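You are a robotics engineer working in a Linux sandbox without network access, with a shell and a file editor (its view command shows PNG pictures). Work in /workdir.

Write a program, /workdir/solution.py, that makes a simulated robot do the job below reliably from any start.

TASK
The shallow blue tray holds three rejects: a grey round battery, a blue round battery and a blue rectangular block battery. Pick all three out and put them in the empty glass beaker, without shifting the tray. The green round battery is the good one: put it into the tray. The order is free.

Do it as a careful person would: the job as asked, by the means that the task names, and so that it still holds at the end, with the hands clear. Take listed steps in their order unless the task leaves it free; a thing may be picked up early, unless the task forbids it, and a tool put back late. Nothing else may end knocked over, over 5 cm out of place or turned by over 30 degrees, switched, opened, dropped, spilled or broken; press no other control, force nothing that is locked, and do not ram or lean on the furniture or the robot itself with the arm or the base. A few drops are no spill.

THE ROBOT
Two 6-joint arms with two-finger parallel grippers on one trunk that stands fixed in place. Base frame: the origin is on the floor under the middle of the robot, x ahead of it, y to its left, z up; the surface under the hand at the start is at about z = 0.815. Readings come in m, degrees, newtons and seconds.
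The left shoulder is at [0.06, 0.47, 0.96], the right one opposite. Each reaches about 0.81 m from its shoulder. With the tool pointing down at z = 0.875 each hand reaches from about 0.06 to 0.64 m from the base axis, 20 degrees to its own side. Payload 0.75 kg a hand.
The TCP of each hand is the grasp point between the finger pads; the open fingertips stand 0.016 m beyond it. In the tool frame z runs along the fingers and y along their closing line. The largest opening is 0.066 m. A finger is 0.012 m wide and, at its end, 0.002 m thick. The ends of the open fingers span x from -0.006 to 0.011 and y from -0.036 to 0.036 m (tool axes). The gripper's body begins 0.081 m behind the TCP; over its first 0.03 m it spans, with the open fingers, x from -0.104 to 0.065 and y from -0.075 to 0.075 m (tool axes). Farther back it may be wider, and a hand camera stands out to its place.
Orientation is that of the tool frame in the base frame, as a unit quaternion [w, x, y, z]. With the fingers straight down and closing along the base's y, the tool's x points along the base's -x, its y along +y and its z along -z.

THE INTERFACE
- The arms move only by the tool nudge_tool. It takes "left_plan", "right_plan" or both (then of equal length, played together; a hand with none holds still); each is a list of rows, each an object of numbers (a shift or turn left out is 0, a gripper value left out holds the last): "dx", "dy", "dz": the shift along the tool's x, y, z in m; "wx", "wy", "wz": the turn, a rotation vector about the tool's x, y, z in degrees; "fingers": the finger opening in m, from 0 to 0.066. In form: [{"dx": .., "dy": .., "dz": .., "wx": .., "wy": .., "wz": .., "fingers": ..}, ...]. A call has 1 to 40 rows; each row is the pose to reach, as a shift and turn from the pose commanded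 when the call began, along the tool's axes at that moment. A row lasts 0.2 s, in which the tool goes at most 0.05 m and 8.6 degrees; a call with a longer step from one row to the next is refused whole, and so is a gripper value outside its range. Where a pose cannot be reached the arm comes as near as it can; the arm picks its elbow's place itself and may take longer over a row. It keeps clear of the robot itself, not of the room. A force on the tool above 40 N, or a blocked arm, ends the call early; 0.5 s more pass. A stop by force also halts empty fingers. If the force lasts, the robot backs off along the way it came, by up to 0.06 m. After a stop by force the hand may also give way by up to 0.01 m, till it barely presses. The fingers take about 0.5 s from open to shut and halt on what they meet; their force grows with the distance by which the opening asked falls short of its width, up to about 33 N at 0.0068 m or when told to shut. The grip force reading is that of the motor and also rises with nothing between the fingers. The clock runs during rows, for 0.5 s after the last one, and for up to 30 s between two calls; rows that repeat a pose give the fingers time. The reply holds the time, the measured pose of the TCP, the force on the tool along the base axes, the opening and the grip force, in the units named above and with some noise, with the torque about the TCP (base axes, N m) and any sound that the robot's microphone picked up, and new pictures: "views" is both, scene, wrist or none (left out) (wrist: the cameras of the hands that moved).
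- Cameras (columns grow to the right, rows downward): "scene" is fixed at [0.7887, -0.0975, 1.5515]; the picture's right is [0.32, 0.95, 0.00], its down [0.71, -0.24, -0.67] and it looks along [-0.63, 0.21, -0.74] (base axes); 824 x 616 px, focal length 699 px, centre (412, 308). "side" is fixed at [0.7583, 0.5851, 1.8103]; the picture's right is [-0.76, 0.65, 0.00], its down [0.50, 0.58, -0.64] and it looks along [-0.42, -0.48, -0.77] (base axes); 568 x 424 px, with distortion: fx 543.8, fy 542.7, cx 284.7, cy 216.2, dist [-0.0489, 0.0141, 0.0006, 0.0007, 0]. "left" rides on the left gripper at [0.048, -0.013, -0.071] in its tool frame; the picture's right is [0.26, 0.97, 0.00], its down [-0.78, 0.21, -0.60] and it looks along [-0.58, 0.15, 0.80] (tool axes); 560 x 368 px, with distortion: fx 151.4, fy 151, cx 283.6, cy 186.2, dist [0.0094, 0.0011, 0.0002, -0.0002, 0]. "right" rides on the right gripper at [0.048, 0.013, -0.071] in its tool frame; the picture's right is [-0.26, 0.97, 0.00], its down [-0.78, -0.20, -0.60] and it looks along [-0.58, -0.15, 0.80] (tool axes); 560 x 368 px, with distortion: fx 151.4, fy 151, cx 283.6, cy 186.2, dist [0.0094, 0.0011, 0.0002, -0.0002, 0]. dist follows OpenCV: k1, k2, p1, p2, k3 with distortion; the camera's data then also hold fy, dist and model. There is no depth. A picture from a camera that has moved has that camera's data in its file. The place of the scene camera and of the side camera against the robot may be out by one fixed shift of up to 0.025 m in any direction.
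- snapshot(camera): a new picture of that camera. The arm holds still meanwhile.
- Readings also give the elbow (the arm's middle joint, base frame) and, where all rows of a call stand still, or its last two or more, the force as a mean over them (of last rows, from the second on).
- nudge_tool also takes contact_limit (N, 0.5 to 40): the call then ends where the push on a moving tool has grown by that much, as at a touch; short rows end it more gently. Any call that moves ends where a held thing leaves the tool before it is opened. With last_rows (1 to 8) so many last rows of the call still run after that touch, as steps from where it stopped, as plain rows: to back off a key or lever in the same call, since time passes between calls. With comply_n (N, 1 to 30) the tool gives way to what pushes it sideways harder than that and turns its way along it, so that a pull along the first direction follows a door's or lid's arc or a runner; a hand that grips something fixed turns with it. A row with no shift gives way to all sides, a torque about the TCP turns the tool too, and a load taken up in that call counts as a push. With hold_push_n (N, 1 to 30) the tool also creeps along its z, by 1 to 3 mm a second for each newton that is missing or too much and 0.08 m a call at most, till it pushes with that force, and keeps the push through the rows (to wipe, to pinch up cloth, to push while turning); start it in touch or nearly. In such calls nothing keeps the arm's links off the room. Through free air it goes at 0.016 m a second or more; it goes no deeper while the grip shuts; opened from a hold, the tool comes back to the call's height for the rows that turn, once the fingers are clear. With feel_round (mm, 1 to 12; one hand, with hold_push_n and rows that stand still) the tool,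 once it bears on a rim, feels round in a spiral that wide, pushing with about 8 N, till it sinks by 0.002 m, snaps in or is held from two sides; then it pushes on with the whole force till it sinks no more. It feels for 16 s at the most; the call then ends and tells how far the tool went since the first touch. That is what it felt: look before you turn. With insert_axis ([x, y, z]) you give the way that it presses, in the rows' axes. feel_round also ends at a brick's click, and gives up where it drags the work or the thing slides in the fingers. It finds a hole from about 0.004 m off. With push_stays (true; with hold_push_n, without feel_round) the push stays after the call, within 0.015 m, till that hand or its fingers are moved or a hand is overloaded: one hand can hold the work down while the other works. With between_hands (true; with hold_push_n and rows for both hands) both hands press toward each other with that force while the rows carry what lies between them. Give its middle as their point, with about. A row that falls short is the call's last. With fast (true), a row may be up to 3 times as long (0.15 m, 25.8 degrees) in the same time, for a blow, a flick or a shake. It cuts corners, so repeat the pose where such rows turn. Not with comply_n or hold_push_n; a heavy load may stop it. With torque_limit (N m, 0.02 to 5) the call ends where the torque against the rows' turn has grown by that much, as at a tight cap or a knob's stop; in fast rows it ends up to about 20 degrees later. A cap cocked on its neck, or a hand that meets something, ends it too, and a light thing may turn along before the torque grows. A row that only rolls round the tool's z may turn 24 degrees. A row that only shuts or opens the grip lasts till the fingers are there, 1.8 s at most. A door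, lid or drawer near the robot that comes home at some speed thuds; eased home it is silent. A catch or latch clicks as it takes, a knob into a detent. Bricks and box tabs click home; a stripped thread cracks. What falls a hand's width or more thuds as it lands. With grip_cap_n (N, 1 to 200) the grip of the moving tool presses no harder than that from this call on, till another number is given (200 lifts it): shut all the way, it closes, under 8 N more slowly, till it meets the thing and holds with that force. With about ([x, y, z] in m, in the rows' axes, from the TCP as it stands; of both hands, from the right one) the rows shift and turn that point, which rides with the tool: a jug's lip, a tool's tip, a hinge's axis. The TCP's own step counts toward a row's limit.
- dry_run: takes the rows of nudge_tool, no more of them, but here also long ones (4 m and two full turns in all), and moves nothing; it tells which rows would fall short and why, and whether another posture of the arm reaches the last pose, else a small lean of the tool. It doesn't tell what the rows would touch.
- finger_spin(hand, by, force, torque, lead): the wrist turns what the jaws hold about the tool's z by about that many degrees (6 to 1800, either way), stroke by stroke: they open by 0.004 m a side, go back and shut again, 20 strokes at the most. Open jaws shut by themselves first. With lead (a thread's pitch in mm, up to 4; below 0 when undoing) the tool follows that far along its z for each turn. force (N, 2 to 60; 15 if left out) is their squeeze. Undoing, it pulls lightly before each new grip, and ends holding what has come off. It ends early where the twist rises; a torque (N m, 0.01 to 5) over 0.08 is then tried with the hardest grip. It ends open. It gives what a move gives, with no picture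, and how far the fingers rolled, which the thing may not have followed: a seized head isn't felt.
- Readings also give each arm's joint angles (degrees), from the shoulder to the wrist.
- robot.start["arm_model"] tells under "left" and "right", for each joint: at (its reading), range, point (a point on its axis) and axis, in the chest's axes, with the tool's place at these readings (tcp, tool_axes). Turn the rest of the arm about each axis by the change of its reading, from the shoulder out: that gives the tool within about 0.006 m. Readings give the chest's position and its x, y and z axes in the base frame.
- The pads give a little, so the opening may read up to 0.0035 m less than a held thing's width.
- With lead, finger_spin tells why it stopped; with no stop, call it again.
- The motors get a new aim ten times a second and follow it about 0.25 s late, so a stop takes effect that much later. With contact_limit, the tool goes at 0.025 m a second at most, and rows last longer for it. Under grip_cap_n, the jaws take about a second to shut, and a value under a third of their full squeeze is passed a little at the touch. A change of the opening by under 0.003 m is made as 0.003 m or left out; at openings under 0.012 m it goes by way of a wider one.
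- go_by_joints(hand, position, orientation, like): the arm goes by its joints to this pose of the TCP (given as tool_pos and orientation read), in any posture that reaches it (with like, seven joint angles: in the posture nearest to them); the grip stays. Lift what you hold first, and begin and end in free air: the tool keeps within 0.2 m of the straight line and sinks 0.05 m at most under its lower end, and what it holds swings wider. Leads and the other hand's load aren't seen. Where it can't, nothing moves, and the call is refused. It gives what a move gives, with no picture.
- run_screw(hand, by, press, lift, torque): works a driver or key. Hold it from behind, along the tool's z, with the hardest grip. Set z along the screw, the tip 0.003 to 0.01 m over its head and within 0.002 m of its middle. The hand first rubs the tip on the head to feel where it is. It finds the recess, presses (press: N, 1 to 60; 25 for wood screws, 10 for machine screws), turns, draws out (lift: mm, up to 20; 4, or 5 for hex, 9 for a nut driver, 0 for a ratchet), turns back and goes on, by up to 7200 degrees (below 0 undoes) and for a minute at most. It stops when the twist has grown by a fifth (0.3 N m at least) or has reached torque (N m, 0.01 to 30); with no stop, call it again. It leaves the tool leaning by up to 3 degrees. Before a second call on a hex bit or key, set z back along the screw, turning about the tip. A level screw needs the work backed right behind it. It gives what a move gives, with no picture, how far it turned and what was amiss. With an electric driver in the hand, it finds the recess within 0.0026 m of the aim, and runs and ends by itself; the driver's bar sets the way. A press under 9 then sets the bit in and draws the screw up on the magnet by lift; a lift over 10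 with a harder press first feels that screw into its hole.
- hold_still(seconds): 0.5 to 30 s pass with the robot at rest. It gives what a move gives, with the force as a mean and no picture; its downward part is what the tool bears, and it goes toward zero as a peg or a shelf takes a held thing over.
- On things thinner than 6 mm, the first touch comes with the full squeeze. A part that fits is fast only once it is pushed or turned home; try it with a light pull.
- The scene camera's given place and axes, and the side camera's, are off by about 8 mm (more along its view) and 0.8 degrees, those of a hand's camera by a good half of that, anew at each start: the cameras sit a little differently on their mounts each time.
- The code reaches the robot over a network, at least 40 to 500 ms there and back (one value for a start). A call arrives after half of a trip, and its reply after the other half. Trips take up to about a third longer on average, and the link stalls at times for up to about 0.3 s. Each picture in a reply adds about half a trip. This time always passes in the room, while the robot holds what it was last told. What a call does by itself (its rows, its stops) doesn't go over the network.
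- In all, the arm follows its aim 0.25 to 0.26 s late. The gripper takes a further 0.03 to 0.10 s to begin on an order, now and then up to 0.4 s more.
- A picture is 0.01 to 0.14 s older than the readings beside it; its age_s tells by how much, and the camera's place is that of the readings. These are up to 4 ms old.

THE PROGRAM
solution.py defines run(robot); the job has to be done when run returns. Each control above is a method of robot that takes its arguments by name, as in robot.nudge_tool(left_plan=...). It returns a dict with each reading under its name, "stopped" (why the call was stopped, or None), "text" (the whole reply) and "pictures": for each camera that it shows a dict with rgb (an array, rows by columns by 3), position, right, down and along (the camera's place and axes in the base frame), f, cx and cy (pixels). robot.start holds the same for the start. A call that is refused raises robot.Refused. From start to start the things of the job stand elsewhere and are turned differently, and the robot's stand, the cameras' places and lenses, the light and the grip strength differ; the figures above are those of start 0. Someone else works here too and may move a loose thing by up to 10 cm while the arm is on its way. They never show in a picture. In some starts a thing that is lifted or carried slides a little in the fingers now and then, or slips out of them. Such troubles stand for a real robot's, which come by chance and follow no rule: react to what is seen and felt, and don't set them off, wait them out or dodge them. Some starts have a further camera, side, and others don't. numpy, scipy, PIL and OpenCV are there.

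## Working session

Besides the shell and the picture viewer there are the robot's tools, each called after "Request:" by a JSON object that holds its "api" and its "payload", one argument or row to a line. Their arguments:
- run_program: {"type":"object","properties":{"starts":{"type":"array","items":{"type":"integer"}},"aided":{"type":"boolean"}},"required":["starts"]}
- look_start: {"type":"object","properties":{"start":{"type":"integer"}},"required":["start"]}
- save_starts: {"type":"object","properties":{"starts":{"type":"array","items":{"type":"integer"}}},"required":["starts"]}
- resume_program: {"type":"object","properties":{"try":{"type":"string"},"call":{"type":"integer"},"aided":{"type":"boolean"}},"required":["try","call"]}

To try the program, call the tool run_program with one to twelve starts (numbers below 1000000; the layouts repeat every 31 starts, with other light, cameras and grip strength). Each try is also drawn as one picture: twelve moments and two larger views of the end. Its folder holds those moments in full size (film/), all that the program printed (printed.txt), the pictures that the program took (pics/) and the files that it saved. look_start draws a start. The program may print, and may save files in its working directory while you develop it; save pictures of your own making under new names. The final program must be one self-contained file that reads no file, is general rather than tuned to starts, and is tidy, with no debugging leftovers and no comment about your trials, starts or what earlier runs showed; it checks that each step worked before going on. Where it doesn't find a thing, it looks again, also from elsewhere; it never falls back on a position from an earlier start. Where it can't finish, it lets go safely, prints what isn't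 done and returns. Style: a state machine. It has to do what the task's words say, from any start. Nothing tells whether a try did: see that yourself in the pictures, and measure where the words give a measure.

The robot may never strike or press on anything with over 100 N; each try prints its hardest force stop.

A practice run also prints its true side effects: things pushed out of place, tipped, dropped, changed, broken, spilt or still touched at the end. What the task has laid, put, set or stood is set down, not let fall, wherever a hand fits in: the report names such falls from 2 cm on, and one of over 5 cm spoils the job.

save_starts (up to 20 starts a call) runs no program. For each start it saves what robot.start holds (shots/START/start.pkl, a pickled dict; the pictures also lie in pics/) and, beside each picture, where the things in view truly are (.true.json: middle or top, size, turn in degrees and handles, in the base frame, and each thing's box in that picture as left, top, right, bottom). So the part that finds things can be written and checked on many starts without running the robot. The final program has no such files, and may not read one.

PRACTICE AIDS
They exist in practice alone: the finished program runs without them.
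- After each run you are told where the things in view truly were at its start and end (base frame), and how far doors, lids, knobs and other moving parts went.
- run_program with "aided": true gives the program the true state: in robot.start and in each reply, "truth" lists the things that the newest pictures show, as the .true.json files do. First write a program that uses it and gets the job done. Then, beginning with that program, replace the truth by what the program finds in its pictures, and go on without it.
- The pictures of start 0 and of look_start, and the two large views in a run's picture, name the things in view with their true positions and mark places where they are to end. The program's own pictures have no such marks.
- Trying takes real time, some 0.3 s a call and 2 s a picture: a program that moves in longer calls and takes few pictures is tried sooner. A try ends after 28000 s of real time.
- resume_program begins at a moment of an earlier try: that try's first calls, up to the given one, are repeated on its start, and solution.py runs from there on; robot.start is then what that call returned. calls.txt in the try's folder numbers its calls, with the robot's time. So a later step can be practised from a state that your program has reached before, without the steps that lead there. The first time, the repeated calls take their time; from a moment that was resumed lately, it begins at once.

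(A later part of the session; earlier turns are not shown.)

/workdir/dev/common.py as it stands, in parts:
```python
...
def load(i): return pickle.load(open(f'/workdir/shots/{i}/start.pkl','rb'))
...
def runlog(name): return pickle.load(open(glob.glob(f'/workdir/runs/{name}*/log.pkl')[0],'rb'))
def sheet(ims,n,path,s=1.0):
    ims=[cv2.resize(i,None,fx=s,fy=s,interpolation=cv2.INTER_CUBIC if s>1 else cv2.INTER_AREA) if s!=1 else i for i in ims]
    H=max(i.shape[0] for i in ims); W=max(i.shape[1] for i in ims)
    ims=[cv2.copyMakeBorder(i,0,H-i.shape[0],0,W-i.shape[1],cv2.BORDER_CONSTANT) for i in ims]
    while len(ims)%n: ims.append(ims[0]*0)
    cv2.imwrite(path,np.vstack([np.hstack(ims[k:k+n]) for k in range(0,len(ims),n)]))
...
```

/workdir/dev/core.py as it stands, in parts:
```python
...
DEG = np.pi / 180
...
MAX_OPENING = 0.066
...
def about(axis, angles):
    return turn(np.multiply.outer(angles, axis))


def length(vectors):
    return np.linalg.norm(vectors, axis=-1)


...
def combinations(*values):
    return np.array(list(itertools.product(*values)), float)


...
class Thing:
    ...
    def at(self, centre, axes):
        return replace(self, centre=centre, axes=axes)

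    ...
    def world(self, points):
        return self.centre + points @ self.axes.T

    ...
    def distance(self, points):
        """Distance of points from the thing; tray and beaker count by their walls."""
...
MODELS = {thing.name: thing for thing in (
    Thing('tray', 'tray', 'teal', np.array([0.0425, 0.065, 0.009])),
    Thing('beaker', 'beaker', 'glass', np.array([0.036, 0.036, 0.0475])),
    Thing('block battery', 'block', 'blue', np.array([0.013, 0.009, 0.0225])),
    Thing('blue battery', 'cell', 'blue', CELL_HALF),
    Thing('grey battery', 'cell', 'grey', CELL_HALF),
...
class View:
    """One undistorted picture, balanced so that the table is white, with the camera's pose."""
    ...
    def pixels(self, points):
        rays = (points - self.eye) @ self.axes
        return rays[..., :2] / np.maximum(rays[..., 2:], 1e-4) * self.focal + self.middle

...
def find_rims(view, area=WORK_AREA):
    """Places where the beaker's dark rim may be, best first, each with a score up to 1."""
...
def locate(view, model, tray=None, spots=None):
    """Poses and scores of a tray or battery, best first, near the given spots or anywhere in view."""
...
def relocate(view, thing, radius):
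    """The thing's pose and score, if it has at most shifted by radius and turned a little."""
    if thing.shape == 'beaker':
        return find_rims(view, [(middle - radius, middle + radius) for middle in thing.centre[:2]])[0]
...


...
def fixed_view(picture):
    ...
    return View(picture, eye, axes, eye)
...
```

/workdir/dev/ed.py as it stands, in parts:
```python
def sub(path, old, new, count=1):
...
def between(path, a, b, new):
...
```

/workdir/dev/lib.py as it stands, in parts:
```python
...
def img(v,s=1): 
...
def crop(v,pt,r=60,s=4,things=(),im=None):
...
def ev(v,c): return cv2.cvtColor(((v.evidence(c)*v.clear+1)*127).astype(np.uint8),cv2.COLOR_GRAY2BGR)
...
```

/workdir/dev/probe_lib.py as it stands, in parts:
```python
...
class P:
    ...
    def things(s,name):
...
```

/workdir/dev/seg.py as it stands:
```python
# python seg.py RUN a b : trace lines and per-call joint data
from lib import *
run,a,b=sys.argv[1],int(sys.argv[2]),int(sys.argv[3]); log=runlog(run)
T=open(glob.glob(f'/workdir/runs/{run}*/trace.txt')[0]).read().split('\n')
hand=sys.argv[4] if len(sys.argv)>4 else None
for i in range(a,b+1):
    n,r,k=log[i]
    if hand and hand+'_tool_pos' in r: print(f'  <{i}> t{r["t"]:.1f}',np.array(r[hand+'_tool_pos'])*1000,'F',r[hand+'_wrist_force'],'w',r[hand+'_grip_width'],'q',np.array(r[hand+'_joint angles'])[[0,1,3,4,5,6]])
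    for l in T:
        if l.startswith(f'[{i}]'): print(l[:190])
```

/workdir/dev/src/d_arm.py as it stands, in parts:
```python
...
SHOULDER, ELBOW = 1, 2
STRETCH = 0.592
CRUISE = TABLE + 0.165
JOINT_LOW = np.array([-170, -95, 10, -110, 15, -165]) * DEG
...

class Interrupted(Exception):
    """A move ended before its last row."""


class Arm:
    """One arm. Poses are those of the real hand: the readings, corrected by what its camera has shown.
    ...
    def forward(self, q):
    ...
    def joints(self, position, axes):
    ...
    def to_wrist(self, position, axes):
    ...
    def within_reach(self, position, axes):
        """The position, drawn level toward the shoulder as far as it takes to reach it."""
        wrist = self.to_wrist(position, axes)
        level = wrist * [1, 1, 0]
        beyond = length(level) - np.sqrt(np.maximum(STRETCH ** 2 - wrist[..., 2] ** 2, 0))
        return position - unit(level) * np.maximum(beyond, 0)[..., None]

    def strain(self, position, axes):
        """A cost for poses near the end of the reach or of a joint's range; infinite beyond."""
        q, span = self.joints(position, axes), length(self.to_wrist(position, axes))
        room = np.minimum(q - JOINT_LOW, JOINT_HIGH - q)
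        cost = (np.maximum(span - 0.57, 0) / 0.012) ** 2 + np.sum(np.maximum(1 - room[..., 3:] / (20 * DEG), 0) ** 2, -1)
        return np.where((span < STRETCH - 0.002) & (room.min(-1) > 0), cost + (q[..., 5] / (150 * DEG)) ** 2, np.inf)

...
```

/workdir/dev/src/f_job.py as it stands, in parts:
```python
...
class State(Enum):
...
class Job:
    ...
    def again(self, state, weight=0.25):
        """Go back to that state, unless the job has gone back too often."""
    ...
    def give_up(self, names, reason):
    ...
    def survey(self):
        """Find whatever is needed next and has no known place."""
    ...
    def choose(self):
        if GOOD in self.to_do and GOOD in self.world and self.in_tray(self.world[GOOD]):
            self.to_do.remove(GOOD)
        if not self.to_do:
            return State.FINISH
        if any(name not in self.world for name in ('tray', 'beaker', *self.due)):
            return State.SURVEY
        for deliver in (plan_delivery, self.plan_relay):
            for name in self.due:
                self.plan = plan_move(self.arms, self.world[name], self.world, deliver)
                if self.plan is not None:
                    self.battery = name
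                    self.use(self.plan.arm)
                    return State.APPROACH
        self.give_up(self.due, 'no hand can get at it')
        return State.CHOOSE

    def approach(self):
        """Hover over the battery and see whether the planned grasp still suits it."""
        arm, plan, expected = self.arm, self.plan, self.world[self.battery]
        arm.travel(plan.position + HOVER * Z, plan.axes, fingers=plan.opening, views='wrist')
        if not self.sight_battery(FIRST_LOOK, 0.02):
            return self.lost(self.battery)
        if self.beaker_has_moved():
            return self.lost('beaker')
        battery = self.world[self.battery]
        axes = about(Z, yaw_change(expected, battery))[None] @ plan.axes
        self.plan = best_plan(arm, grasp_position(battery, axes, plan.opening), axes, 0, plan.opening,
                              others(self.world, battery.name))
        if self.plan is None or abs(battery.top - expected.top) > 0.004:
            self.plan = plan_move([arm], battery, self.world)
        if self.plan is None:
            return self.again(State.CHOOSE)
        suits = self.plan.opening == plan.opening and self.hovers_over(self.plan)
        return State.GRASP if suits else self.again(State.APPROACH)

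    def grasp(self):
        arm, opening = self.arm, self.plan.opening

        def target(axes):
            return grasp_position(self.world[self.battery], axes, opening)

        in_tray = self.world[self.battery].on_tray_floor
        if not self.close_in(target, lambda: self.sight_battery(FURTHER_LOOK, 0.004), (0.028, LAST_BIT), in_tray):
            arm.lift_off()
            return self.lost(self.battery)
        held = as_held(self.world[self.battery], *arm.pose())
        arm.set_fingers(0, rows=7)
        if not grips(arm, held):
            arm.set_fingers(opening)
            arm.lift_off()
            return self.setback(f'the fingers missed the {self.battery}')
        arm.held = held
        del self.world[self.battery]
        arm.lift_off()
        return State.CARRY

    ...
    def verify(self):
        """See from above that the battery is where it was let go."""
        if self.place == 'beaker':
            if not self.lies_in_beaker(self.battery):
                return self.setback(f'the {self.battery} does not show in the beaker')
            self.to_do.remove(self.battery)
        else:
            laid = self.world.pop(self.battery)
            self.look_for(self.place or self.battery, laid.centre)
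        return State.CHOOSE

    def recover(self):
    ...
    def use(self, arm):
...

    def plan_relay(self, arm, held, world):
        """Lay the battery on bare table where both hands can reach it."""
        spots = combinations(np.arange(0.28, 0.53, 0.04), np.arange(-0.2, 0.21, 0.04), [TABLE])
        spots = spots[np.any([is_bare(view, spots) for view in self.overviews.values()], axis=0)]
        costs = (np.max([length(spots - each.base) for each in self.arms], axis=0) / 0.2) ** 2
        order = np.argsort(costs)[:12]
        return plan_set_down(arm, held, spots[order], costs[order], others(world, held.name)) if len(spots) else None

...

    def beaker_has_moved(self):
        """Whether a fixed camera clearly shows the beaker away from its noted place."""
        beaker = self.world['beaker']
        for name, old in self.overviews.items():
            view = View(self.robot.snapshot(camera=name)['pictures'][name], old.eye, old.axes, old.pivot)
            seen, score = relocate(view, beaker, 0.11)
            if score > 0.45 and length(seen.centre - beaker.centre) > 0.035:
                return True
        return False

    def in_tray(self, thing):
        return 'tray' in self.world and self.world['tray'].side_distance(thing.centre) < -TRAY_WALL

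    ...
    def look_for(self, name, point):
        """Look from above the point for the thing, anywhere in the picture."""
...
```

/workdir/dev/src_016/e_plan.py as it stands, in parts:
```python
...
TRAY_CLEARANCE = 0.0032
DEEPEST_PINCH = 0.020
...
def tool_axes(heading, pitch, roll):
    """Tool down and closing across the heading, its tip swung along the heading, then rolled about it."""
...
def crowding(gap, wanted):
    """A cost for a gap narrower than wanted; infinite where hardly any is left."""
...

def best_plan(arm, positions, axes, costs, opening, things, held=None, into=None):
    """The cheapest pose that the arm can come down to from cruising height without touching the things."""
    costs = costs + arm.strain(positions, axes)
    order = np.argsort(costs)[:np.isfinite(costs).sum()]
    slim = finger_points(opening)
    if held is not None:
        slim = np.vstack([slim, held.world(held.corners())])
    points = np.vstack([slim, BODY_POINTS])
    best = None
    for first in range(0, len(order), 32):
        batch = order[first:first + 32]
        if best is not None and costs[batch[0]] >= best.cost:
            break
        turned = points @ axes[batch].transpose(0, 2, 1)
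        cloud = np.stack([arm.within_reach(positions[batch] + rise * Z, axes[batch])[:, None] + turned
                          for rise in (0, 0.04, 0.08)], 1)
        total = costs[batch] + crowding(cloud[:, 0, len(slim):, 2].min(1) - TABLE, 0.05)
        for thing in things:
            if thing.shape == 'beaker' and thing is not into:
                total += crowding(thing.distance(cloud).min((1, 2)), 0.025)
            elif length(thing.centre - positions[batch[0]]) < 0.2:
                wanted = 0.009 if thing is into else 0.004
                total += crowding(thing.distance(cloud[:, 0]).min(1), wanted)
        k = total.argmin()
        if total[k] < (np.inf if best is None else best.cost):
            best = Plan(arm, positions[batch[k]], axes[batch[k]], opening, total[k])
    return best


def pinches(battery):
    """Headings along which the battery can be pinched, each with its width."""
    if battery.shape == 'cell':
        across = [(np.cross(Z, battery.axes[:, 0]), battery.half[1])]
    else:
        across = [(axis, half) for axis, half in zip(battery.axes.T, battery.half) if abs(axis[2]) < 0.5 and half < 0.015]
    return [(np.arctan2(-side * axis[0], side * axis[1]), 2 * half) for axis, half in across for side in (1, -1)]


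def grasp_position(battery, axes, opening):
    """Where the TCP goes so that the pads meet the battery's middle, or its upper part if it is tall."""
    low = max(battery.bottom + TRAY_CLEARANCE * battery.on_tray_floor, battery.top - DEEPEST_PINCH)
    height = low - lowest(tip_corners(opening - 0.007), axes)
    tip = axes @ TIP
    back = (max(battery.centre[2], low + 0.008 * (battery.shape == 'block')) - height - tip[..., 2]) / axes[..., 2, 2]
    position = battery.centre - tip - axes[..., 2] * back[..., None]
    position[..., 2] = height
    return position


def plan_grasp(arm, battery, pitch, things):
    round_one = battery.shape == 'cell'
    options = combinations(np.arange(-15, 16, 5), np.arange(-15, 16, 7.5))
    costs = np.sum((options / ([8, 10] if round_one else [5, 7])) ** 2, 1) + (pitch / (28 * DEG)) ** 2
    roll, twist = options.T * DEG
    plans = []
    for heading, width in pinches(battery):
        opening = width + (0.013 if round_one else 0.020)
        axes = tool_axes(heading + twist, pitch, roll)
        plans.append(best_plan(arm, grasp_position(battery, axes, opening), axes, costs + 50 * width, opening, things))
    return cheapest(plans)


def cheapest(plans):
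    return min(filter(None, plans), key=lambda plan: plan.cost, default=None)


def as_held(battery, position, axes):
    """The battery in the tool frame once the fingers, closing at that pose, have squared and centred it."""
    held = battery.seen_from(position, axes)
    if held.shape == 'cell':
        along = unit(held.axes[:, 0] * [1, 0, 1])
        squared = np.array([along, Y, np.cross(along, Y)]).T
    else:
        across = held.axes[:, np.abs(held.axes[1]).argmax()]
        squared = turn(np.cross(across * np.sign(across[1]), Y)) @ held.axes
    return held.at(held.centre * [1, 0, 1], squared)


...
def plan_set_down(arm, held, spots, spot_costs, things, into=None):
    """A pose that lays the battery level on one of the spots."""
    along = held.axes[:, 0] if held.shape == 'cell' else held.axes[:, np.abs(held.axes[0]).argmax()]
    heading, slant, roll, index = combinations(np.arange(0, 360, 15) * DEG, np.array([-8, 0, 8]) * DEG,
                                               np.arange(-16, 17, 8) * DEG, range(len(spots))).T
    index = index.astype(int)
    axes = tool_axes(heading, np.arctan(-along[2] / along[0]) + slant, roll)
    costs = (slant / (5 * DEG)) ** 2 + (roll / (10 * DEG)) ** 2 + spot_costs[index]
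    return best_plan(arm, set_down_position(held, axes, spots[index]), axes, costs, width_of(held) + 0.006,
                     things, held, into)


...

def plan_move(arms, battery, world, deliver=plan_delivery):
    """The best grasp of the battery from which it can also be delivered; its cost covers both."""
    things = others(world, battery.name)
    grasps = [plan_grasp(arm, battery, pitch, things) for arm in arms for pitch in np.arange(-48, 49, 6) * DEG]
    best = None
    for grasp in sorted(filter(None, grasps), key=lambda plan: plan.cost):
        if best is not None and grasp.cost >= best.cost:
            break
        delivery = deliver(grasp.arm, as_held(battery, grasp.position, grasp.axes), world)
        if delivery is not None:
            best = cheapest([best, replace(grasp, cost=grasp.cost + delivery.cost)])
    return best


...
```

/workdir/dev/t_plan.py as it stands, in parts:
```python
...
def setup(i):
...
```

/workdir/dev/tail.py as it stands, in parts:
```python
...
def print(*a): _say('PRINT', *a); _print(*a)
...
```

```bash
cd /workdir/dev; python seg.py 017_start29 17 33 left; python seg.py 017_start29 78 99 left | grep -v "^  <"; grep -h BEAK /workdir/runs/017*/trace.txt | awk '{printf "%s/%s ",$3,$4}'
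```

```text
  <17> t39.1 [502.4  76.3 879.1] F [5.8, -5.9, 6.3] w 0.0381 q [ 44.9  48.7  48.8 -10.   74.2  45.7]
[17]   creep 0.012 off [ 3.6 -3.3 15.1] lean 2.1 lag [ 0.1  -0.25 -0.09  0.12 -0.08 -0.08] [1 1 1 1 0 0]
[17]   refine tray [485.9  43.3 824. ] -3.6 moved [-0.   0.3] skew [-0. -0.  0.] share 0.9
[17]   accept tray 1.0 True armskew [-3.1  0.1  2.4]
[17]   refine block battery [496.7  80.1 841. ] 179.4 moved [ 0.  -0.2] skew [-0.  0. -0.] share 0.53
[17]   accept block battery 0.78 True armskew [-3.1  0.1  2.4]
  <18> t40.6 [499.6  79.5 875.3] F [-10.0, 10.6, 1.0] w 0.0381 q [ 44.9  49.   48.9 -10.   75.2  45.8]
[18]   line_up False off [ 0.8 -0.1 11. ] lag [ 0.09 -0.47 -0.3  -0.01  0.04 -0.12] [1 1 1 0 1 0]
[18]   line_up True off [ 0.9 -0.2 10.8] lag [ 0.09 -0.47 -0.3  -0.01  0.04 -0.12] [1 1 1 0 1 0]
  <19> t41.7 [499.2  79.5 871.3] F [-4.3, 2.3, 4.3] w 0.0381 q [ 44.9  49.3  49.  -10.   75.   46. ]
  <20> t42.7 [498.8  79.5 869.6] F [-3.4, 3.1, 4.6] w 0.0381 q [44.9 49.5 49.1 -9.8 75.  46. ]
  <21> t43.8 [499.2  80.8 867. ] F [-8.9, 9.1, 1.6] w 0.0381 q [ 44.9  49.7  49.1 -10.1  75.   46.1]
  <22> t44.9 [499.2  80.9 866.7] F [0.3, -0.6, 5.4] w 0.0381 q [ 44.9  49.7  49.1 -10.1  75.   46. ]
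  <23> t46.0 [498.7  81.3 864.2] F [-4.1, 4.8, 2.5] w 0.0381 q [ 44.9  50.   49.1 -10.1  75.   46.1]
[23]   sink left -0.2 off [-0.2  1.8 -0.2] lag [-2.2  -0.47] 
  <24> t48.9 [497.7  81.7 861.5] F [-9.1, 8.2, 2.5] w 0.017 q [44.9 50.2 49.1 -9.9 75.3 46. ]
  <25> t50.2 [497.9  81.6 861.8] F [12.9, -11.8, -1.0] w 0.017 q [44.8 50.2 49.  -9.9 75.3 45.9]
  <26> t51.5 [498.4  82.2 862.4] F [19.5, -19.9, -2.6] w 0.017 q [ 44.8  50.2  49.  -10.1  75.3  45.9]
  <27> t52.8 [499.   81.2 867.5] F [19.2, -19.4, -4.0] w 0.017 q [ 44.8  49.7  49.1 -10.1  75.2  45.9]
[27]   lift lag [ 0.01 -3.13 -0.43 -0.    0.05 -0.13]
[27] == GRASP -> CARRY left block battery t 53 w 0.017  [('battery', [0.49, 0.05, 0.824]), ('lab bea', [0.282, 0.152, 0.862])]
  <28> t55.5 [ 485.    95.  1004.4] F [27.4, -27.3, 8.6] w 0.017 q [44.8 42.7 35.8 -9.8 94.3 43. ]
  <29> t56.4 [ 482.1   95.7 1007.4] F [-23.0, 22.4, -11.3] w 0.017 q [44.9 41.7 37.  -9.6 94.  42.7]
[29] PRINT Setback: carry was cut short: stopped in row 2 (left hand): the force on the tool passed its limit at 40 N (the readings are from after the stop); the commanded pose is now the me
  <30> t57.4 [ 476.4  102.4 1009.9] F [15.2, -14.1, 1.3] w 0.017 q [44.9 41.9 36.1 -9.6 97.2 42.3]
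[30]   restate left [-0.13 -2.66 -0.36  0.17  0.57  0.09]
[30] == RECOVER -> SURVEY left block battery t 57 w 0.017  
  <31> t58.5 [ 474.6  104.9 1011.5] F [-23.7, 24.4, -12.8] w 0.017 q [44.8 40.8 37.8 -9.5 96.6 42.3]
[31] PRINT Setback: survey was cut short: stopped in row 3 (left hand): the force on the tool passed its limit at 40 N (the readings are from after the stop); the commanded pose is now the m
  <32> t59.5 [ 467.   112.2 1016.8] F [-9.2, 9.8, -12.0] w 0.017 q [ 44.8  40.8  36.6  -9.5 100.5  41.8]
[32]   restate left [-0.03 -2.31 -0.54  0.12  0.08  0.13]
[32] == RECOVER -> SURVEY left block battery t 60 w 0.017  
  <33> t64.2 [ 278.9  423.6 1093.1] F [11.9, -4.5, 7.0] w 0.017 q [ 12.3 -27.6 110.2  -0.4  93.9  12. ]
[33]   travel left [ 280.  423. 1085.] miss [-1.1  0.5  5. ] lag [ 0.1  -1.3   0.12 -0.2   0.21 -0.11] [1 0 1 0 1 1]
[80]   sink left 0.7 off [ 0.4 -2.3  0.7] lag [-2.2  -0.57] 
[84]   lift lag [-0.01 -3.62  0.4   0.04 -0.81  0.01]
[84] == GRASP -> CARRY left grey battery t 159 w 0.0128  [('battery', [0.49, 0.05, 0.824]), ('lab bea', [0.28, 0.154, 0.862])]
[85] PRINT Setback: carry was cut short: stopped in row 6 (left hand): the held thing left the tool; the commanded pose is now the measured one
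[87]   restate left [-0.06 -1.77 -0.84  0.22  0.32  0.04]
[87] == RECOVER -> SURVEY left grey battery t 165 w 0.0  
[88]   travel left [ 280.  423. 1085.] miss [-1.8  0.3  4.5] lag [-0.05 -1.11 -0.11  0.07  0.35 -0.12] [1 0 1 0 1 1]
[91]   travel left [468.  98. 996.] miss [-0.1  0.5  1.9] lag [-0.15 -0.32 -0.57 -0.16 -0.14 -0.04] [0 1 0 0 1 0]
[91]   refine tray [484.  42. 824.] -3.0 moved [-0.  -2.4] skew [ 0.2 -0.4  0.9] share 1.0
[91]   accept tray 0.74 True armskew [-4.6 -0.1  3.5]
[91]   refine grey battery [477.3  -7.8 825.5] 2.8 moved [-0.7  0.3] skew [-0.  0. -0.] share 0.72
[91]   accept grey battery 0.73 True armskew [-4.6 -0.1  3.5]
[92]   travel left [ 294.  114. 1036.] miss [ 1.3 -0.8 -0.7] lag [-0.18 -2.49  0.17  0.05  0.15  0.51] [0 0 1 1 1 1]
[92]   refine beaker [275.2 145.3 862.5] -0.0 moved [1.4 0.3] skew [7.2 0.  0.1] share 0.95
[92]   accept beaker 0.85 True armskew [ 2.5 -0.   3.6]
[92] == SURVEY -> CHOOSE left grey battery t 183 w 0.0659  
[92] == CHOOSE -> CHOOSE left grey battery t 183 w 0.0659  
[92] == CHOOSE -> SURVEY left grey battery t 183 w 0.0659  
[93]   travel left [ 280.  423. 1085.] miss [-1.9  0.3  6.6] lag [ 0.01 -1.25  0.41  0.01 -0.25  0.04] [1 0 1 0 1 1]
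[96]   travel right [ 428. -113.  995.] miss [ 1.6 -0.   4. ] lag [ 0.28 -0.6   0.28  0.   -0.56 -0.12] [1 1 0 1 1 1]
[96]   refine green battery [422.3 -60.1 822. ] 34.8 moved [0.2 0.3] skew [-5.3 -0.  -0. ] share 1.0
[96]   accept green battery 0.97 True armskew [-5.3 -0.  -0. ]
[96] == SURVEY -> CHOOSE right grey battery t 194 w 0.0659  
[96] == CHOOSE -> APPROACH right green battery t 194 w 0.0659 cost 1.9 lean 24 roll 0 
[97]   travel right [422. -61. 893.] miss [2.  2.2 4.2] lag [ 0.23 -0.5   0.83 -0.59 -0.77  0.46] [1 1 1 0 0 1]
[97]   refine green battery [422.2 -55.9 822. ] 35.0 moved [1.9 2.2] skew [ 5.4  0.  -0. ] share 0.96
[97]   accept green battery 0.9 True armskew [ 0. -0. -0.]
[98]   BEAK 0.41 10
[99]   BEAK 0.34 8
[99] == APPROACH -> GRASP right green battery t 201 w 0.0269  
0.85/1 0.24/104 0.89/4 0.49/4 0.83/5 0.2/94 0.81/2 0.26/106 0.65/2 0.61/1 0.66/20 0.6/16 0.75/14 0.15/28 0.79/14 0.17/78 0.79/14 0.18/59 0.84/8 0.18/104 0.86/8 0.24/61 0.42/5 0.23/94 0.62/7 0.23/105 0.61/7 0.21/130 0.63/4 0.42/2 0.63/4 0.43/3 0.28/26 0.72/7 0.5/7 0.8/9 0.6/7 0.86/9 0.51/5 0.74/6 0.47/10 0.49/5 0.47/6 0.47/5 0.27/39 0.44/5 0.45/10 0.46/8 0.36/10 0.47/8 0.85/41 0.15/122 0.14/14 0.11/121 0.18/7 0.84/42 0.84/42 0.85/42 0.82/42 0.84/42 0.84/41 0.83/41 0.84/41 0.82/41 0.82/41 0.82/41 0.84/40 0.87/41 0.8/40 0.33/14 0.67/14 0.18/111 0.66/12 0.14/110 0.68/12 0.45/3 0.3/101 0.38/6 0.41/4 0.42/10 0.13/95 0.4/12 0.1/91 0.41/10 0.34/8 
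```

View /workdir/runs/017_start29/film.png

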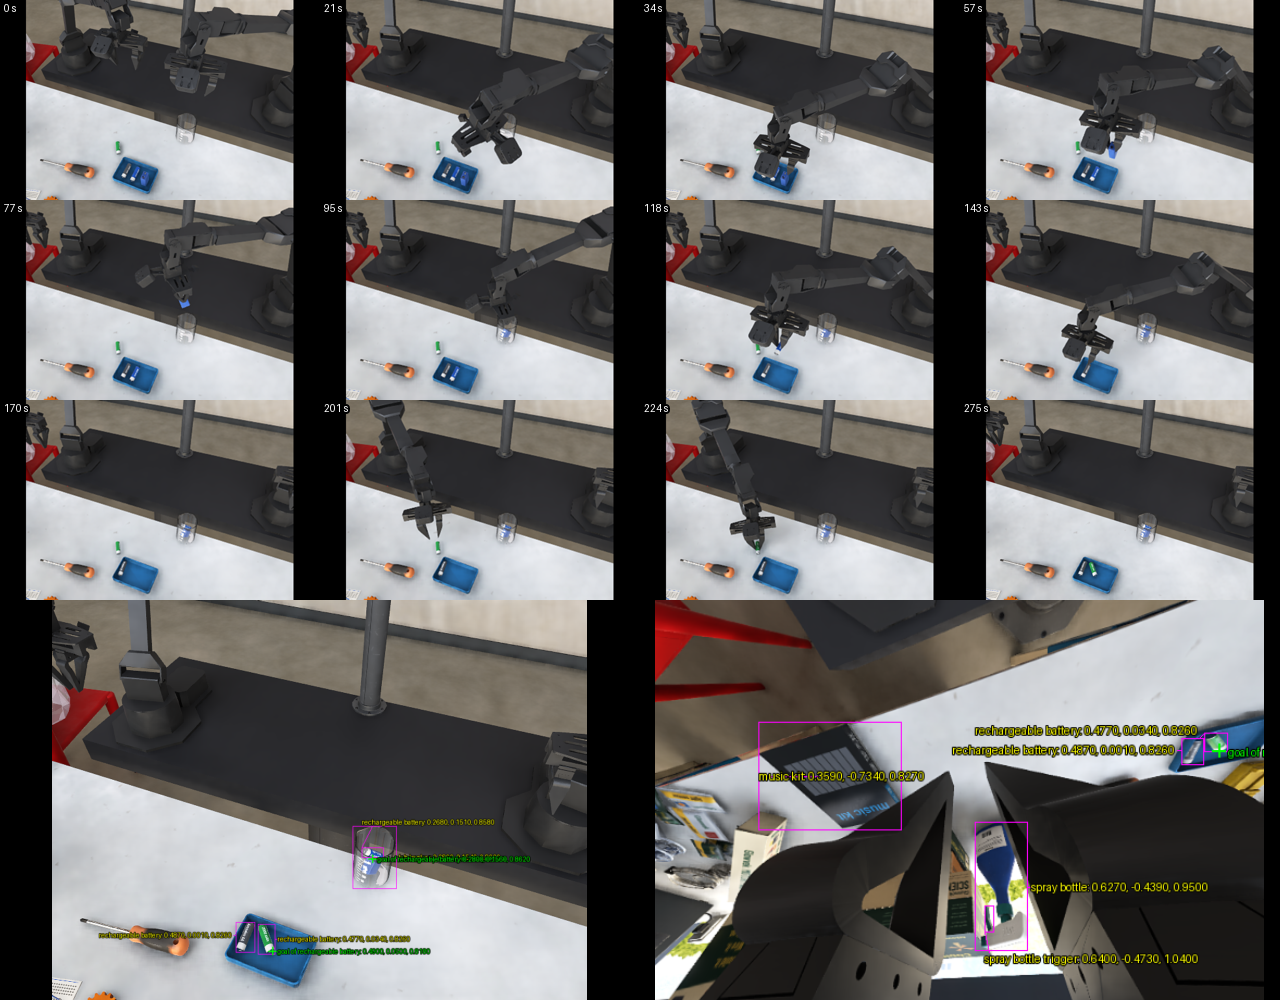

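```bash
cd /workdir/dev; python seg.py 017_start24 9 15 | cut -c1-150 | grep -v "refine .* battery\|accept .* battery"; python seg.py 017_start24 76 92 | cut -c1-150 | grep -v "refine .* battery\|accept .* battery"; echo; python seg.py 017_start18 100 118 | cut -c1-150| grep -v "refine"
```

```text
[11]   travel right [ 523. -115.  979.] miss [-0.1 -0.4  7. ] lag [ 0.14 -1.72  0.27  0.2  -0.61 -0.24] [1 0 1 1 0 0]
[11]   refine tray [541.7  -3.4 824. ] -1.5 moved [6.3 4.1] skew [-2.3  1.1 -2.1] share 1.0
[11]   accept tray 0.54 True armskew [-2.3  1.1 -2.1]
[13]   travel right [ 280. -423. 1085.] miss [-2.2 -1.3  4.7] lag [-0.06 -1.12 -0.05  0.01  0.1  -0.34] [0 0 1 0 1 0]
[14]   travel left [ 405.  103. 1029.] miss [1.1 1.3 1.5] lag [-0.32 -0.27 -0.73 -0.12  0.12 -0.64] [0 1 0 0 1 0]
[14]   refine beaker [337.3  70.1 862.5] 0.0 moved [-0.2  0.1] skew [ 2.5 -0.  -0. ] share 0.92
[14]   accept beaker 0.7 True armskew [ 2.5 -0.  -0. ]
[14] == SURVEY -> CHOOSE left None t 34 w 0.066  
[14] == CHOOSE -> APPROACH left block battery t 34 w 0.066 cost 4.7 lean 30 roll 5 
[15]   travel left [550.  36. 923.] miss [-0.4  0.5  0.4] lag [ 0.14 -0.09 -0.67 -0.27  0.11  0.12] [1 1 1 0 0 1]
[15]   refine tray [538.7   1.1 824. ] -2.6 moved [ -2.9 -11.5] skew [-0.7 -1.1  1.6] share 1.0
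[15]   accept tray 0.49 True armskew [ 1.9 -1.2  1.6]
[78]   lift lag [ 0.01 -2.63 -0.03 -0.17 -0.27 -0.14]
[78] == RELEASE -> VERIFY left blue battery t 164 w 0.0198  [('battery', [0.54, 0.0, 0.824]), ('lab bea', [0.34, 0.065, 0.862])]
[80]   travel left [ 368.   87. 1037.] miss [-0.4 -0.5 -1.8] lag [ 0.14 -2.26 -0.39  0.01  0.04 -0.44] [1 0 1 0 0 0]
[80]   refine beaker [337.   65.9 862.5] -0.0 moved [-0.3  0.7] skew [1.9 0.  0. ] share 0.92
[80]   accept beaker 0.93 True armskew [ 2.8 -2.3  1.5]
[80] == VERIFY -> CHOOSE left blue battery t 169 w 0.066  [('battery', [0.54, 0.0, 0.824]), ('lab bea', [0.34, 0.065, 0.862])]
[81]   travel left [ 280.  423. 1085.] miss [-2.2  1.5  6.3] lag [-0.01 -1.    0.15  0.03 -0.03 -0.03] [1 0 1 1 1 1]
[81] == CHOOSE -> APPROACH right grey battery t 174 w 0.066 cost 4.8 lean 30 roll 5 
[82]   travel right [534. -34. 901.] miss [ 0.2  1.  -0.9] lag [ 0.1  -0.8   0.48 -0.3  -0.44  0.1 ] [1 1 1 0 0 1]
[82]   refine tray [545.6  -7.6 824. ] -2.7 moved [0.6 0.6] skew [ 4.5 -1.1  0.6] share 1.0
[82]   accept tray 0.53 True armskew [ 2.5  0.3 -1.6]
[83]   BEAK 0.84 42
[83] PRINT Setback: the beaker is no longer where it was
[83] == APPROACH -> SURVEY right grey battery t 181 w 0.027  
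[85]   travel right [ 280. -423. 1085.] miss [-0.9  0.4  4.9] lag [-0.4  -1.36  0.17  0.27  0.2  -0.35] [0 0 1 1 1 0]
[88]   travel right [ 519. -115.  979.] miss [ 0.  -0.4  5.9] lag [ 0.09 -1.49 -0.36  0.28  0.05 -0.18] [1 0 1 1 0 0]
[88]   refine tray [541.7  -4.5 824. ] -1.5 moved [2.2 1.4] skew [-2.5  0.5 -0.2] share 1.0
[88]   accept tray 0.83 True armskew [ 0.1  0.8 -1.9]
[90]   travel right [ 280. -423. 1085.] miss [-1.9 -1.8  3.7] lag [ 0.03 -1.08 -0.29  0.08  0.37  0.09] [0 0 1 0 1 0]
[91]   travel left [ 407.  106. 1029.] miss [ 0.4 -0.4  2. ] lag [-0.11 -0.41 -0.39 -0.17  0.03 -0.19] [0 1 0 0 1 0]
[91]   refine beaker [336.1  67.5 862.5] -0.0 moved [ 2.3 -0. ] skew [-3.7  0.1 -0.1] share 0.91
[91]   accept beaker 0.62 True armskew [-0.9 -2.2  1.3]
[91] == SURVEY -> CHOOSE left grey battery t 207 w 0.066  
[92]   travel left [ 280.  423. 1085.] miss [-1.4  0.7  5.4] lag [ 0.07 -1.23  0.15  0.08  0.12  0.18] [1 0 1 1 1 1]
[92] == CHOOSE -> APPROACH right grey battery t 213 w 0.066 cost 4.5 lean 30 roll 5 

[102]   lift lag [ 0.1  -3.11 -0.45 -0.03  0.15  0.08]
[102] == GRASP -> CARRY left grey battery t 194 w 0.013  [('battery', [0.49, 0.05, 0.824]), ('lab bea', [0.351, 0.011, 0.862])]
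[103] PRINT Setback: carry was cut short: stopped in row 10 (left hand): the held thing left the tool; the commanded pose is now the measured one
[104]   restate left [-0.   -2.69 -0.55  0.02  0.68  0.33]
[104] == RECOVER -> SURVEY left grey battery t 197 w 0.0  
[105]   travel left [ 280.  423. 1085.] miss [-2.1  0.4  4.6] lag [ 0.2  -1.13 -0.07 -0.2   0.19  0.43] [1 0 1 0 1 1]
[108]   travel left [489. 122. 994.] miss [-0.4 -0.2  0.6] lag [-0.08 -0.28 -0.89 -0.14  0.22 -0.31] [0 1 0 0 1 0]
[108]   accept tray 0.69 True armskew [ 0.5 -2.3  4.9]
[109]   travel left [ 377.   76. 1034.] miss [ 0.7 -0.6 -2.2] lag [-0.19 -2.46 -0.8  -0.01  0.33  0.21] [0 0 0 0 1 1]
[109]   accept beaker 0.77 True armskew [ 4.6 -2.3  4.9]
[110]   travel left [ 280.  423. 1085.] miss [-2.1  0.5  5.3] lag [ 0.17 -1.01 -0.04  0.08  0.2   0.39] [1 0 1 1 1 1]
[111]   travel right [ 511. -230. 1001.] miss [-0.4 -0.8  3.8] lag [-0.01  0.18 -1.05  0.34  0.33 -0.14] [1 1 0 0 1 0]
[111]   accept grey battery 0.69 True armskew [ 5.1  0.  -0. ]
[111] == SURVEY -> CHOOSE right grey battery t 223 w 0.066  
[111] == CHOOSE -> APPROACH right grey battery t 223 w 0.066 cost 2.2 lean 12 roll 0 
[112]   travel right [ 498. -223.  891.] miss [0.1 0.4 3.9] lag [-0.09  0.3  -0.59  0.3   0.22 -0.06] [1 1 1 0 0 0]
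[112]   accept grey battery 0.65 True armskew [ 8.5  0.  -0. ]
[113]   BEAK 0.65 2
[114]   BEAK 0.61 1
[114] == APPROACH -> GRASP right grey battery t 228 w 0.0269  
[115]   creep 0.028 off [ 2.8 -0.4 25. ] lean 2.1 lag [-0.    0.09 -0.79  0.38  0.39 -0.12] [1 1 1 1 0 0]
[115]   accept grey battery 0.66 True armskew [ 6.3  0.  -0. ]
[116]   creep 0.012 off [ 2.9  1.2 11.2] lean 3.0 lag [-0.06 -0.04 -0.72  0.62  0.28 -0.1 ] [1 1 1 1 0 0]
[116]   accept grey battery 0.53 True armskew [ 4.3  0.  -0. ]
[116]   line_up True off [3.7 0.8 8.7] lag [-0.06 -0.04 -0.72  0.62  0.28 -0.1 ] [1 1 1 1 0 0]
```

```bash
cd /workdir/dev; python - <<'E'
from lib import *
log=runlog('017_start24')
for i in (9,10,83,86,87):
    if log[i][0]!='snapshot': continue
    for n,p in log[i][1]['pictures'].items():
        v=C.fixed_view(p); t=C.MODELS['tray'].at(np.array([.5417,-.0034,.824]),np.eye(3))
        s,sc=C.relocate(v,t,0.06)
        print(i,n,'tray',s.centre*1000,round(sc,2),'rims',[(r[0].centre[:2]*1000,round(r[1],2)) for r in C.find_rims(v)[:2]])
        if i==83: cv2.imwrite('../out/a.jpg',img(v)[130:560,150:700])
E
```

```text
9 scene tray [565.7 -39.4 824. ] 0.03 rims [(array([376.3,  56.2]), 0.85), (array([471.3, 136.2]), 0.24)]
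10 side tray [541.7 -19.4 824. ] 0.59 rims [(array([336.3,  40. ]), 0.15), (array([ 468.8, -177.5]), 0.13)]
83 scene tray [585.7 -39.4 824. ] -0.03 rims [(array([377.5,  58.7]), 0.85), (array([ 642.5, -187.5]), 0.22)]
86 scene tray [585.7 -39.4 824. ] -0.03 rims [(array([377.5,  58.7]), 0.83), (array([457.5, 132.5]), 0.24)]
87 side tray [541.7 -19.4 824. ] 0.64 rims [(array([338.8,  42.5]), 0.2), (array([405., 110.]), 0.14)]
```

```bash
cd /workdir/dev; python - <<'E'
from lib import *
log=runlog('017_start24')
p=log[9][1]['pictures']['scene']; v=C.fixed_view(p)
t=C.MODELS['tray'].at(np.array([.54,0,.824]),np.eye(3))
print(p['position'], [ (x[0].centre*1000,round(x[1],2)) for x in C.locate(v,C.MODELS['tray'])[:2]])
sheet([crop(v,t.centre,80,3,[(t,(255,0,255))]),crop(v,t.centre,80,3,[],ev(v,'teal'))],2,'../out/a.jpg',1)
u=v.pixels(np.array([[.565,0.0,.82]]))[0].astype(int); np.set_printoptions(precision=2); print(v.rgb[u[1]-6:u[1]+7:6,u[0]])
E
```

```text
[-0.3  1.   1.9] [(array([270.4, -21.2, 824. ]), np.float32(0.21))]
[[0.08 0.07 0.07]
 [0.11 0.1  0.09]
 [0.15 0.14 0.14]]
```

View /workdir/out/a.jpg

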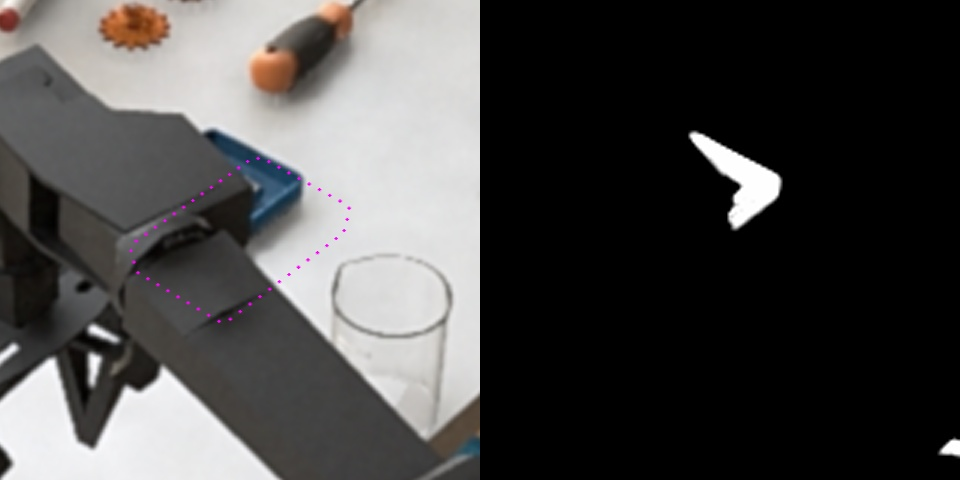

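```bash
cd /workdir/dev; python - <<'E'
from ed import *
f='src/f_job.py'
between(f,"    def beaker_has_moved","    def in_tray",'''    def beaker_has_moved(self):
        """Whether a fixed camera clearly shows the beaker elsewhere than it did in the survey."""
        for name, old in self.overviews.items():
            new = View(self.robot.snapshot(camera=name)['pictures'][name], old.eye, old.axes, old.pivot)
            (before, sure), (now, surer) = (relocate(view, self.world['beaker'], 0.12) for view in (old, new))
            if min(sure, surer) > 0.45 and length(now.centre - before.centre) > 0.025:
                return True
        return False

''')
between(f,"        for deliver in (plan_delivery, self.plan_relay):","    def approach",'''        self.battery, self.plan = self.plan_pick(self.arms, self.due)
        if self.plan is None:
            self.give_up(self.due, 'no hand can get at it')
            return State.CHOOSE
        self.use(self.plan.arm)
        return State.APPROACH

''')
sub(f,"self.plan = plan_move([arm], battery, self.world)","_, self.plan = self.plan_pick([arm], [battery.name])")
sub(f,"""        arm, opening = self.arm, self.plan.opening

        def target(axes):
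            return grasp_position(self.world[self.battery], axes, opening)
""","""        arm, opening = self.arm, self.plan.opening
        offset = self.plan.position - grasp_position(self.world[self.battery], self.plan.axes, opening)

        def target(axes):
            return grasp_position(self.world[self.battery], axes, opening) + offset
""")
sub(f,"""            self.to_do.remove(self.battery)
        else:
            laid = self.world.pop(self.battery)
            self.look_for(self.place or self.battery, laid.centre)
        return State.CHOOSE
""","""            self.to_do.remove(self.battery)
            return State.CHOOSE
        laid = self.world.pop(self.battery)
        self.look_for(self.place or self.battery, laid.centre)
        return self.again(State.CHOOSE)
""")
sub(f,"    def plan_relay(self",'''    def plan_pick(self, arms, names):
        """One of the batteries and its grasp: to take it straight to its place, if possible, and with room to spare."""
        for deliver, tight in ((plan_delivery, False), (self.plan_relay, False), (self.plan_relay, True)):
            for name in names:
                plan = plan_move(arms, self.world[name], self.world, deliver, tight)
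                if plan is not None:
                    return name, plan
        return None, None

    def plan_relay(self''')
e='src/e_plan.py'
sub(e,"things, held=None, into=None):\n    \"\"\"The cheapest pose that the arm can come down to from cruising height without touching the things.\"\"\"",
 "things, held=None, into=None, slack=0):\n    \"\"\"The cheapest pose that the arm can come down to from cruising height without touching the things.\n\n    With some slack, the fingertips may brush past the low ones.\n    \"\"\"")
sub(e,"crowding(thing.distance(cloud[:, 0]).min(1), wanted)","crowding(thing.distance(cloud[:, 0]).min(1) + slack, wanted + slack)")
between(e,"def pinches","def grasp_position",'''def pinches(battery, widest):
    """Headings along which the battery can be pinched, each with its width."""
    across = [(axis, half) for axis, half in zip(battery.axes.T, battery.half) if abs(axis[2]) < 0.5 and 2 * half < widest]
    return [(np.arctan2(-side * axis[0], side * axis[1]), 2 * half) for axis, half in across for side in (1, -1)]


''')
sub(e,"""    for heading, width in pinches(battery):""","""    for heading, width in pinches(battery, 0.03):""")
sub(e,"def cheapest(plans):",'''def plan_tight_grasp(arm, battery, pitch, things):
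    """A grasp of a battery that lies close to something: off its middle, less deep, or by its ends."""
    spare_depth = min(2 * battery.half_height - TRAY_CLEARANCE, DEEPEST_PINCH) - 0.009
    options = combinations([0, -3, 3], [0, -2, 2, -3.5, 3.5, -5, 5], [0, 0.5, 1] if battery.shape == 'block' else [0],
                           np.arange(-20, 21, 5))
    costs = np.sum((options / [4, 3, 1, 14]) ** 2, 1) + (pitch / (28 * DEG)) ** 2
    offsets, roll = options[:, :3] * [0.001, 0.001, spare_depth], options[:, 3] * DEG
    plans = []
    for heading, width in pinches(battery, MAX_OPENING):
        opening = width + 0.009
        axes = tool_axes(heading, pitch, roll)
        positions = grasp_position(battery, axes, opening) + offsets @ about(Z, heading).T
        plans.append(best_plan(arm, positions, axes, costs + 30 * width, opening, things, slack=0.005))
    return cheapest(plans)


def cheapest(plans):''')
sub(e,"    if held.shape == 'cell':\n        along = unit","    if held.shape == 'cell' and abs(held.axes[1, 0]) < 0.5:\n        along = unit")
sub(e,"    along = held.axes[:, 0] if held.shape == 'cell' else held.axes[:, np.abs(held.axes[0]).argmax()]\n",
"    by_its_sleeve = held.shape == 'cell' and abs(held.axes[1, 0]) < 0.5\n    along = held.axes[:, 0 if by_its_sleeve else np.abs(held.axes[0]).argmax()]\n")
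sub(e,"def plan_move(arms, battery, world, deliver=plan_delivery):","def plan_move(arms, battery, world, deliver, tight):")
sub(e,"    grasps = [plan_grasp(arm, battery, pitch, things) for arm in arms for pitch in np.arange(-48, 49, 6) * DEG]\n",
"    planner, step = (plan_tight_grasp, 12) if tight else (plan_grasp, 6)\n    grasps = [planner(arm, battery, pitch, things) for arm in arms for pitch in np.arange(-48, 49, step) * DEG]\n")
d='src/d_arm.py'
sub(d,"STRETCH = 0.592\n","")
sub(d,"class Interrupted(Exception):",'''def stretch(height):
    """How far from the shoulder the wrist may go at that height above it.

    Only work near the table gets the full reach: in a nearly straight arm, friction reads as a large force.
    """
    return np.interp(height, [0.11, 0.21], [0.592, 0.572])


class Interrupted(Exception):''')
sub(d,"np.maximum(STRETCH ** 2 - wrist","np.maximum(stretch(wrist[..., 2]) ** 2 - wrist")
sub(d,"        q, span = self.joints(position, axes), length(self.to_wrist(position, axes))\n","        q, wrist = self.joints(position, axes), self.to_wrist(position, axes)\n        span = length(wrist)\n")
sub(d,"        return np.where((span < STRETCH - 0.002) & (room.min(-1) > 0), cost + (q[..., 5] / (150 * DEG)) ** 2, np.inf)",
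"        possible = (span < stretch(wrist[..., 2]) - 0.002) & (room.min(-1) > 0)\n        return np.where(possible, cost + (q[..., 5] / (150 * DEG)) ** 2, np.inf)")
s=open('tail.py').read().split('\n'); open('tail.py','w').write('\n'.join(l for l in s if "BEAK" not in l))
E
python build.py; cat t_plan.py; python - <<'E'
import sys; sys.path.insert(0,'/workdir/dev')
from lib import *
rows=[]
for d in glob.glob('/workdir/runs/01[1367]*'):
    for n,r,k in pickle.load(open(d+'/log.pkl','rb')):
        for h in('left','right'):
            if h+'_wrist_force' in r: rows.append((r[h+'_joint angles'][3],np.linalg.norm(r[h+'_wrist_force'])))
a=np.array(rows)
for lo in (30,38,42,46,50,55,60,70):
    m=(a[:,0]>=lo)&(a[:,0]<lo+4)
    if m.any(): print(lo,m.sum(),np.percentile(a[m,1],[50,95,100]))
st=pickle.load(open('/workdir/shots/0/start.pkl','rb'))
class R: start=st
A=C.Arm(R,'left')
for e in(36,42,46,50,55):
    p,ax=A.forward(np.array([0,.6,e*C.DEG,0,1,0])); print(e,round(np.linalg.norm(A.to_wrist(p,ax)),4))
E
```

```text
from t_scene import *
np.set_printoptions(suppress=True,precision=0,linewidth=200,floatmode='fixed')
M=C.MODELS
class R: pass
def setup(i):
    r=R(); r.start=load(i); arms=[C.Arm(r,h) for h in('left','right')]
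    T=np.array(tt(i,'scene','battery tray')[0]['centre']); B=np.array(tt(i,'scene','lab beaker')[0]['centre'])
    G=max(tt(i,'scene','rechargeable battery'),key=lambda g:np.linalg.norm(g['centre']-T)); I=np.eye(3)
    w={'tray':M['tray'].at(T,I),'beaker':M['beaker'].at(np.r_[B[:2],.8625],I),'block battery':M['block battery'].at(np.r_[T[:2]+[.009,.037],.841],I),
     'blue battery':M['blue battery'].at(np.r_[T[:2]+[0,-.002],.8255],I),'grey battery':M['grey battery'].at(np.r_[T[:2]+[0,-.034],.8255],I),
     'green battery':M['green battery'].at(np.r_[G['centre'][:2],.822],C.about(C.Z,np.radians(G['yaw'])))}
    return arms,w
def desc(p):
    if p is None: return 'NONE        '
    A=p.axes; roll=np.degrees(np.arcsin(A[2,1])); pitch=np.degrees(np.arctan2(-A[2,0],-A[2,2]))
    return f'{p.arm.name[0]}{pitch:3.0f}/{roll:3.0f} c{p.cost:4.1f}'
if __name__=='__main__':
  for i in (map(int,sys.argv[1:]) if len(sys.argv)>1 else range(31)):
    arms,w=setup(i); t0=time.time(); line=f'{i:2d}'
    if i==0: print([(a.upper*1000,a.fore*1000,a.hand*1000,np.degrees(a.crook),np.degrees(a.q),(a.pose()[0]-a.reply[a.name+'_tool_pos'])*1000) for a in arms],len(C.BODY_POINTS))
    for n in ('block battery','blue battery','grey battery','green battery'):
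        p=C.plan_move(arms,w[n],w); line+=' | '+desc(p)
        if p:
            h=C.as_held(w[n],p.position,p.axes); d=C.plan_delivery(p.arm,h,w); line+=' >'+desc(d)[1:8]
            if n!=C.GOOD and n[2]!='e': line+=f' d{(w["beaker"].top-h.carried_by(d.position,d.axes).centre[2])*1000:2.0f}'
        del w[n]
    print(line,f'{time.time()-t0:.0f}s',desc(C.plan_look(arms,w['tray'].centre,.2))[:8],desc(C.plan_look(arms,w['beaker'].centre+[0,0,.047],.2))[:8])
30 5 [28.5 30.8 31.2]
38 329 [12.  32.3 40.2]
42 447 [12.4 31.9 38.4]
46 443 [13.6 30.8 35.3]
50 299 [16.9 29.5 31.8]
55 117 [15.6 28.4 30.5]
60 119 [10.1 24.7 27. ]
70 137 [ 8.4 21.2 24.1]
36 0.5918
42 0.5842
46 0.5782
50 0.5715
55 0.5622
```

```bash
cd /workdir/dev; sed -i 's/C.plan_move(arms,w\[n\],w)/C.plan_move(arms,w[n],w,C.plan_delivery,False)/' t_plan.py; cat > t_plan2.py <<'E'
from t_plan import *
def costs(i):
    arms,w=setup(i); out=[]
    for n in ('block battery','blue battery','grey battery','green battery'):
        p=C.plan_move(arms,w[n],w,C.plan_delivery,False); out.append(p.cost if p else 99); del w[n]
    return np.array(out)
new=C.stretch; np.set_printoptions(precision=1)
for i in range(31):
    C.stretch=new; a=costs(i)
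    if a.max()>3.5:
        C.stretch=lambda h:0.592+0*h; b=costs(i)
        print(i,a,b if abs(a-b).max()>0.05 else 'same')
E
time python t_plan2.py
```

```text
0 [1.7 2.8 2.8 3.9] same
2 [11.3 12.0 10.6  4.3] same
9 [3.5 4.2 3.4 2.4] same
10 [4.1 3.1 2.2 1.1] same
11 [1.9 2.5 2.7 7.4] same
13 [4.0 8.7 6.0 3.3] same
17 [3.0 5.9 2.9 1.9] same
18 [2.0 2.8 4.6 3.7] same
19 [2.0 2.6 3.1 4.7] same
22 [2.3 3.3 3.5 1.4] same
24 [3.5 4.4 4.7 2.5] same
25 [1.9 2.5 2.7 5.6] same
26 [7.6 9.7 6.4 5.5] same
27 [2.2 3.0 3.8 4.1] same
28 [3.7 6.1 4.2 8.0] same
30 [ 1.9  2.5  2.7 10.1] same
real	2m18.937s
user	2m6.396s
sys	0m6.187s
```

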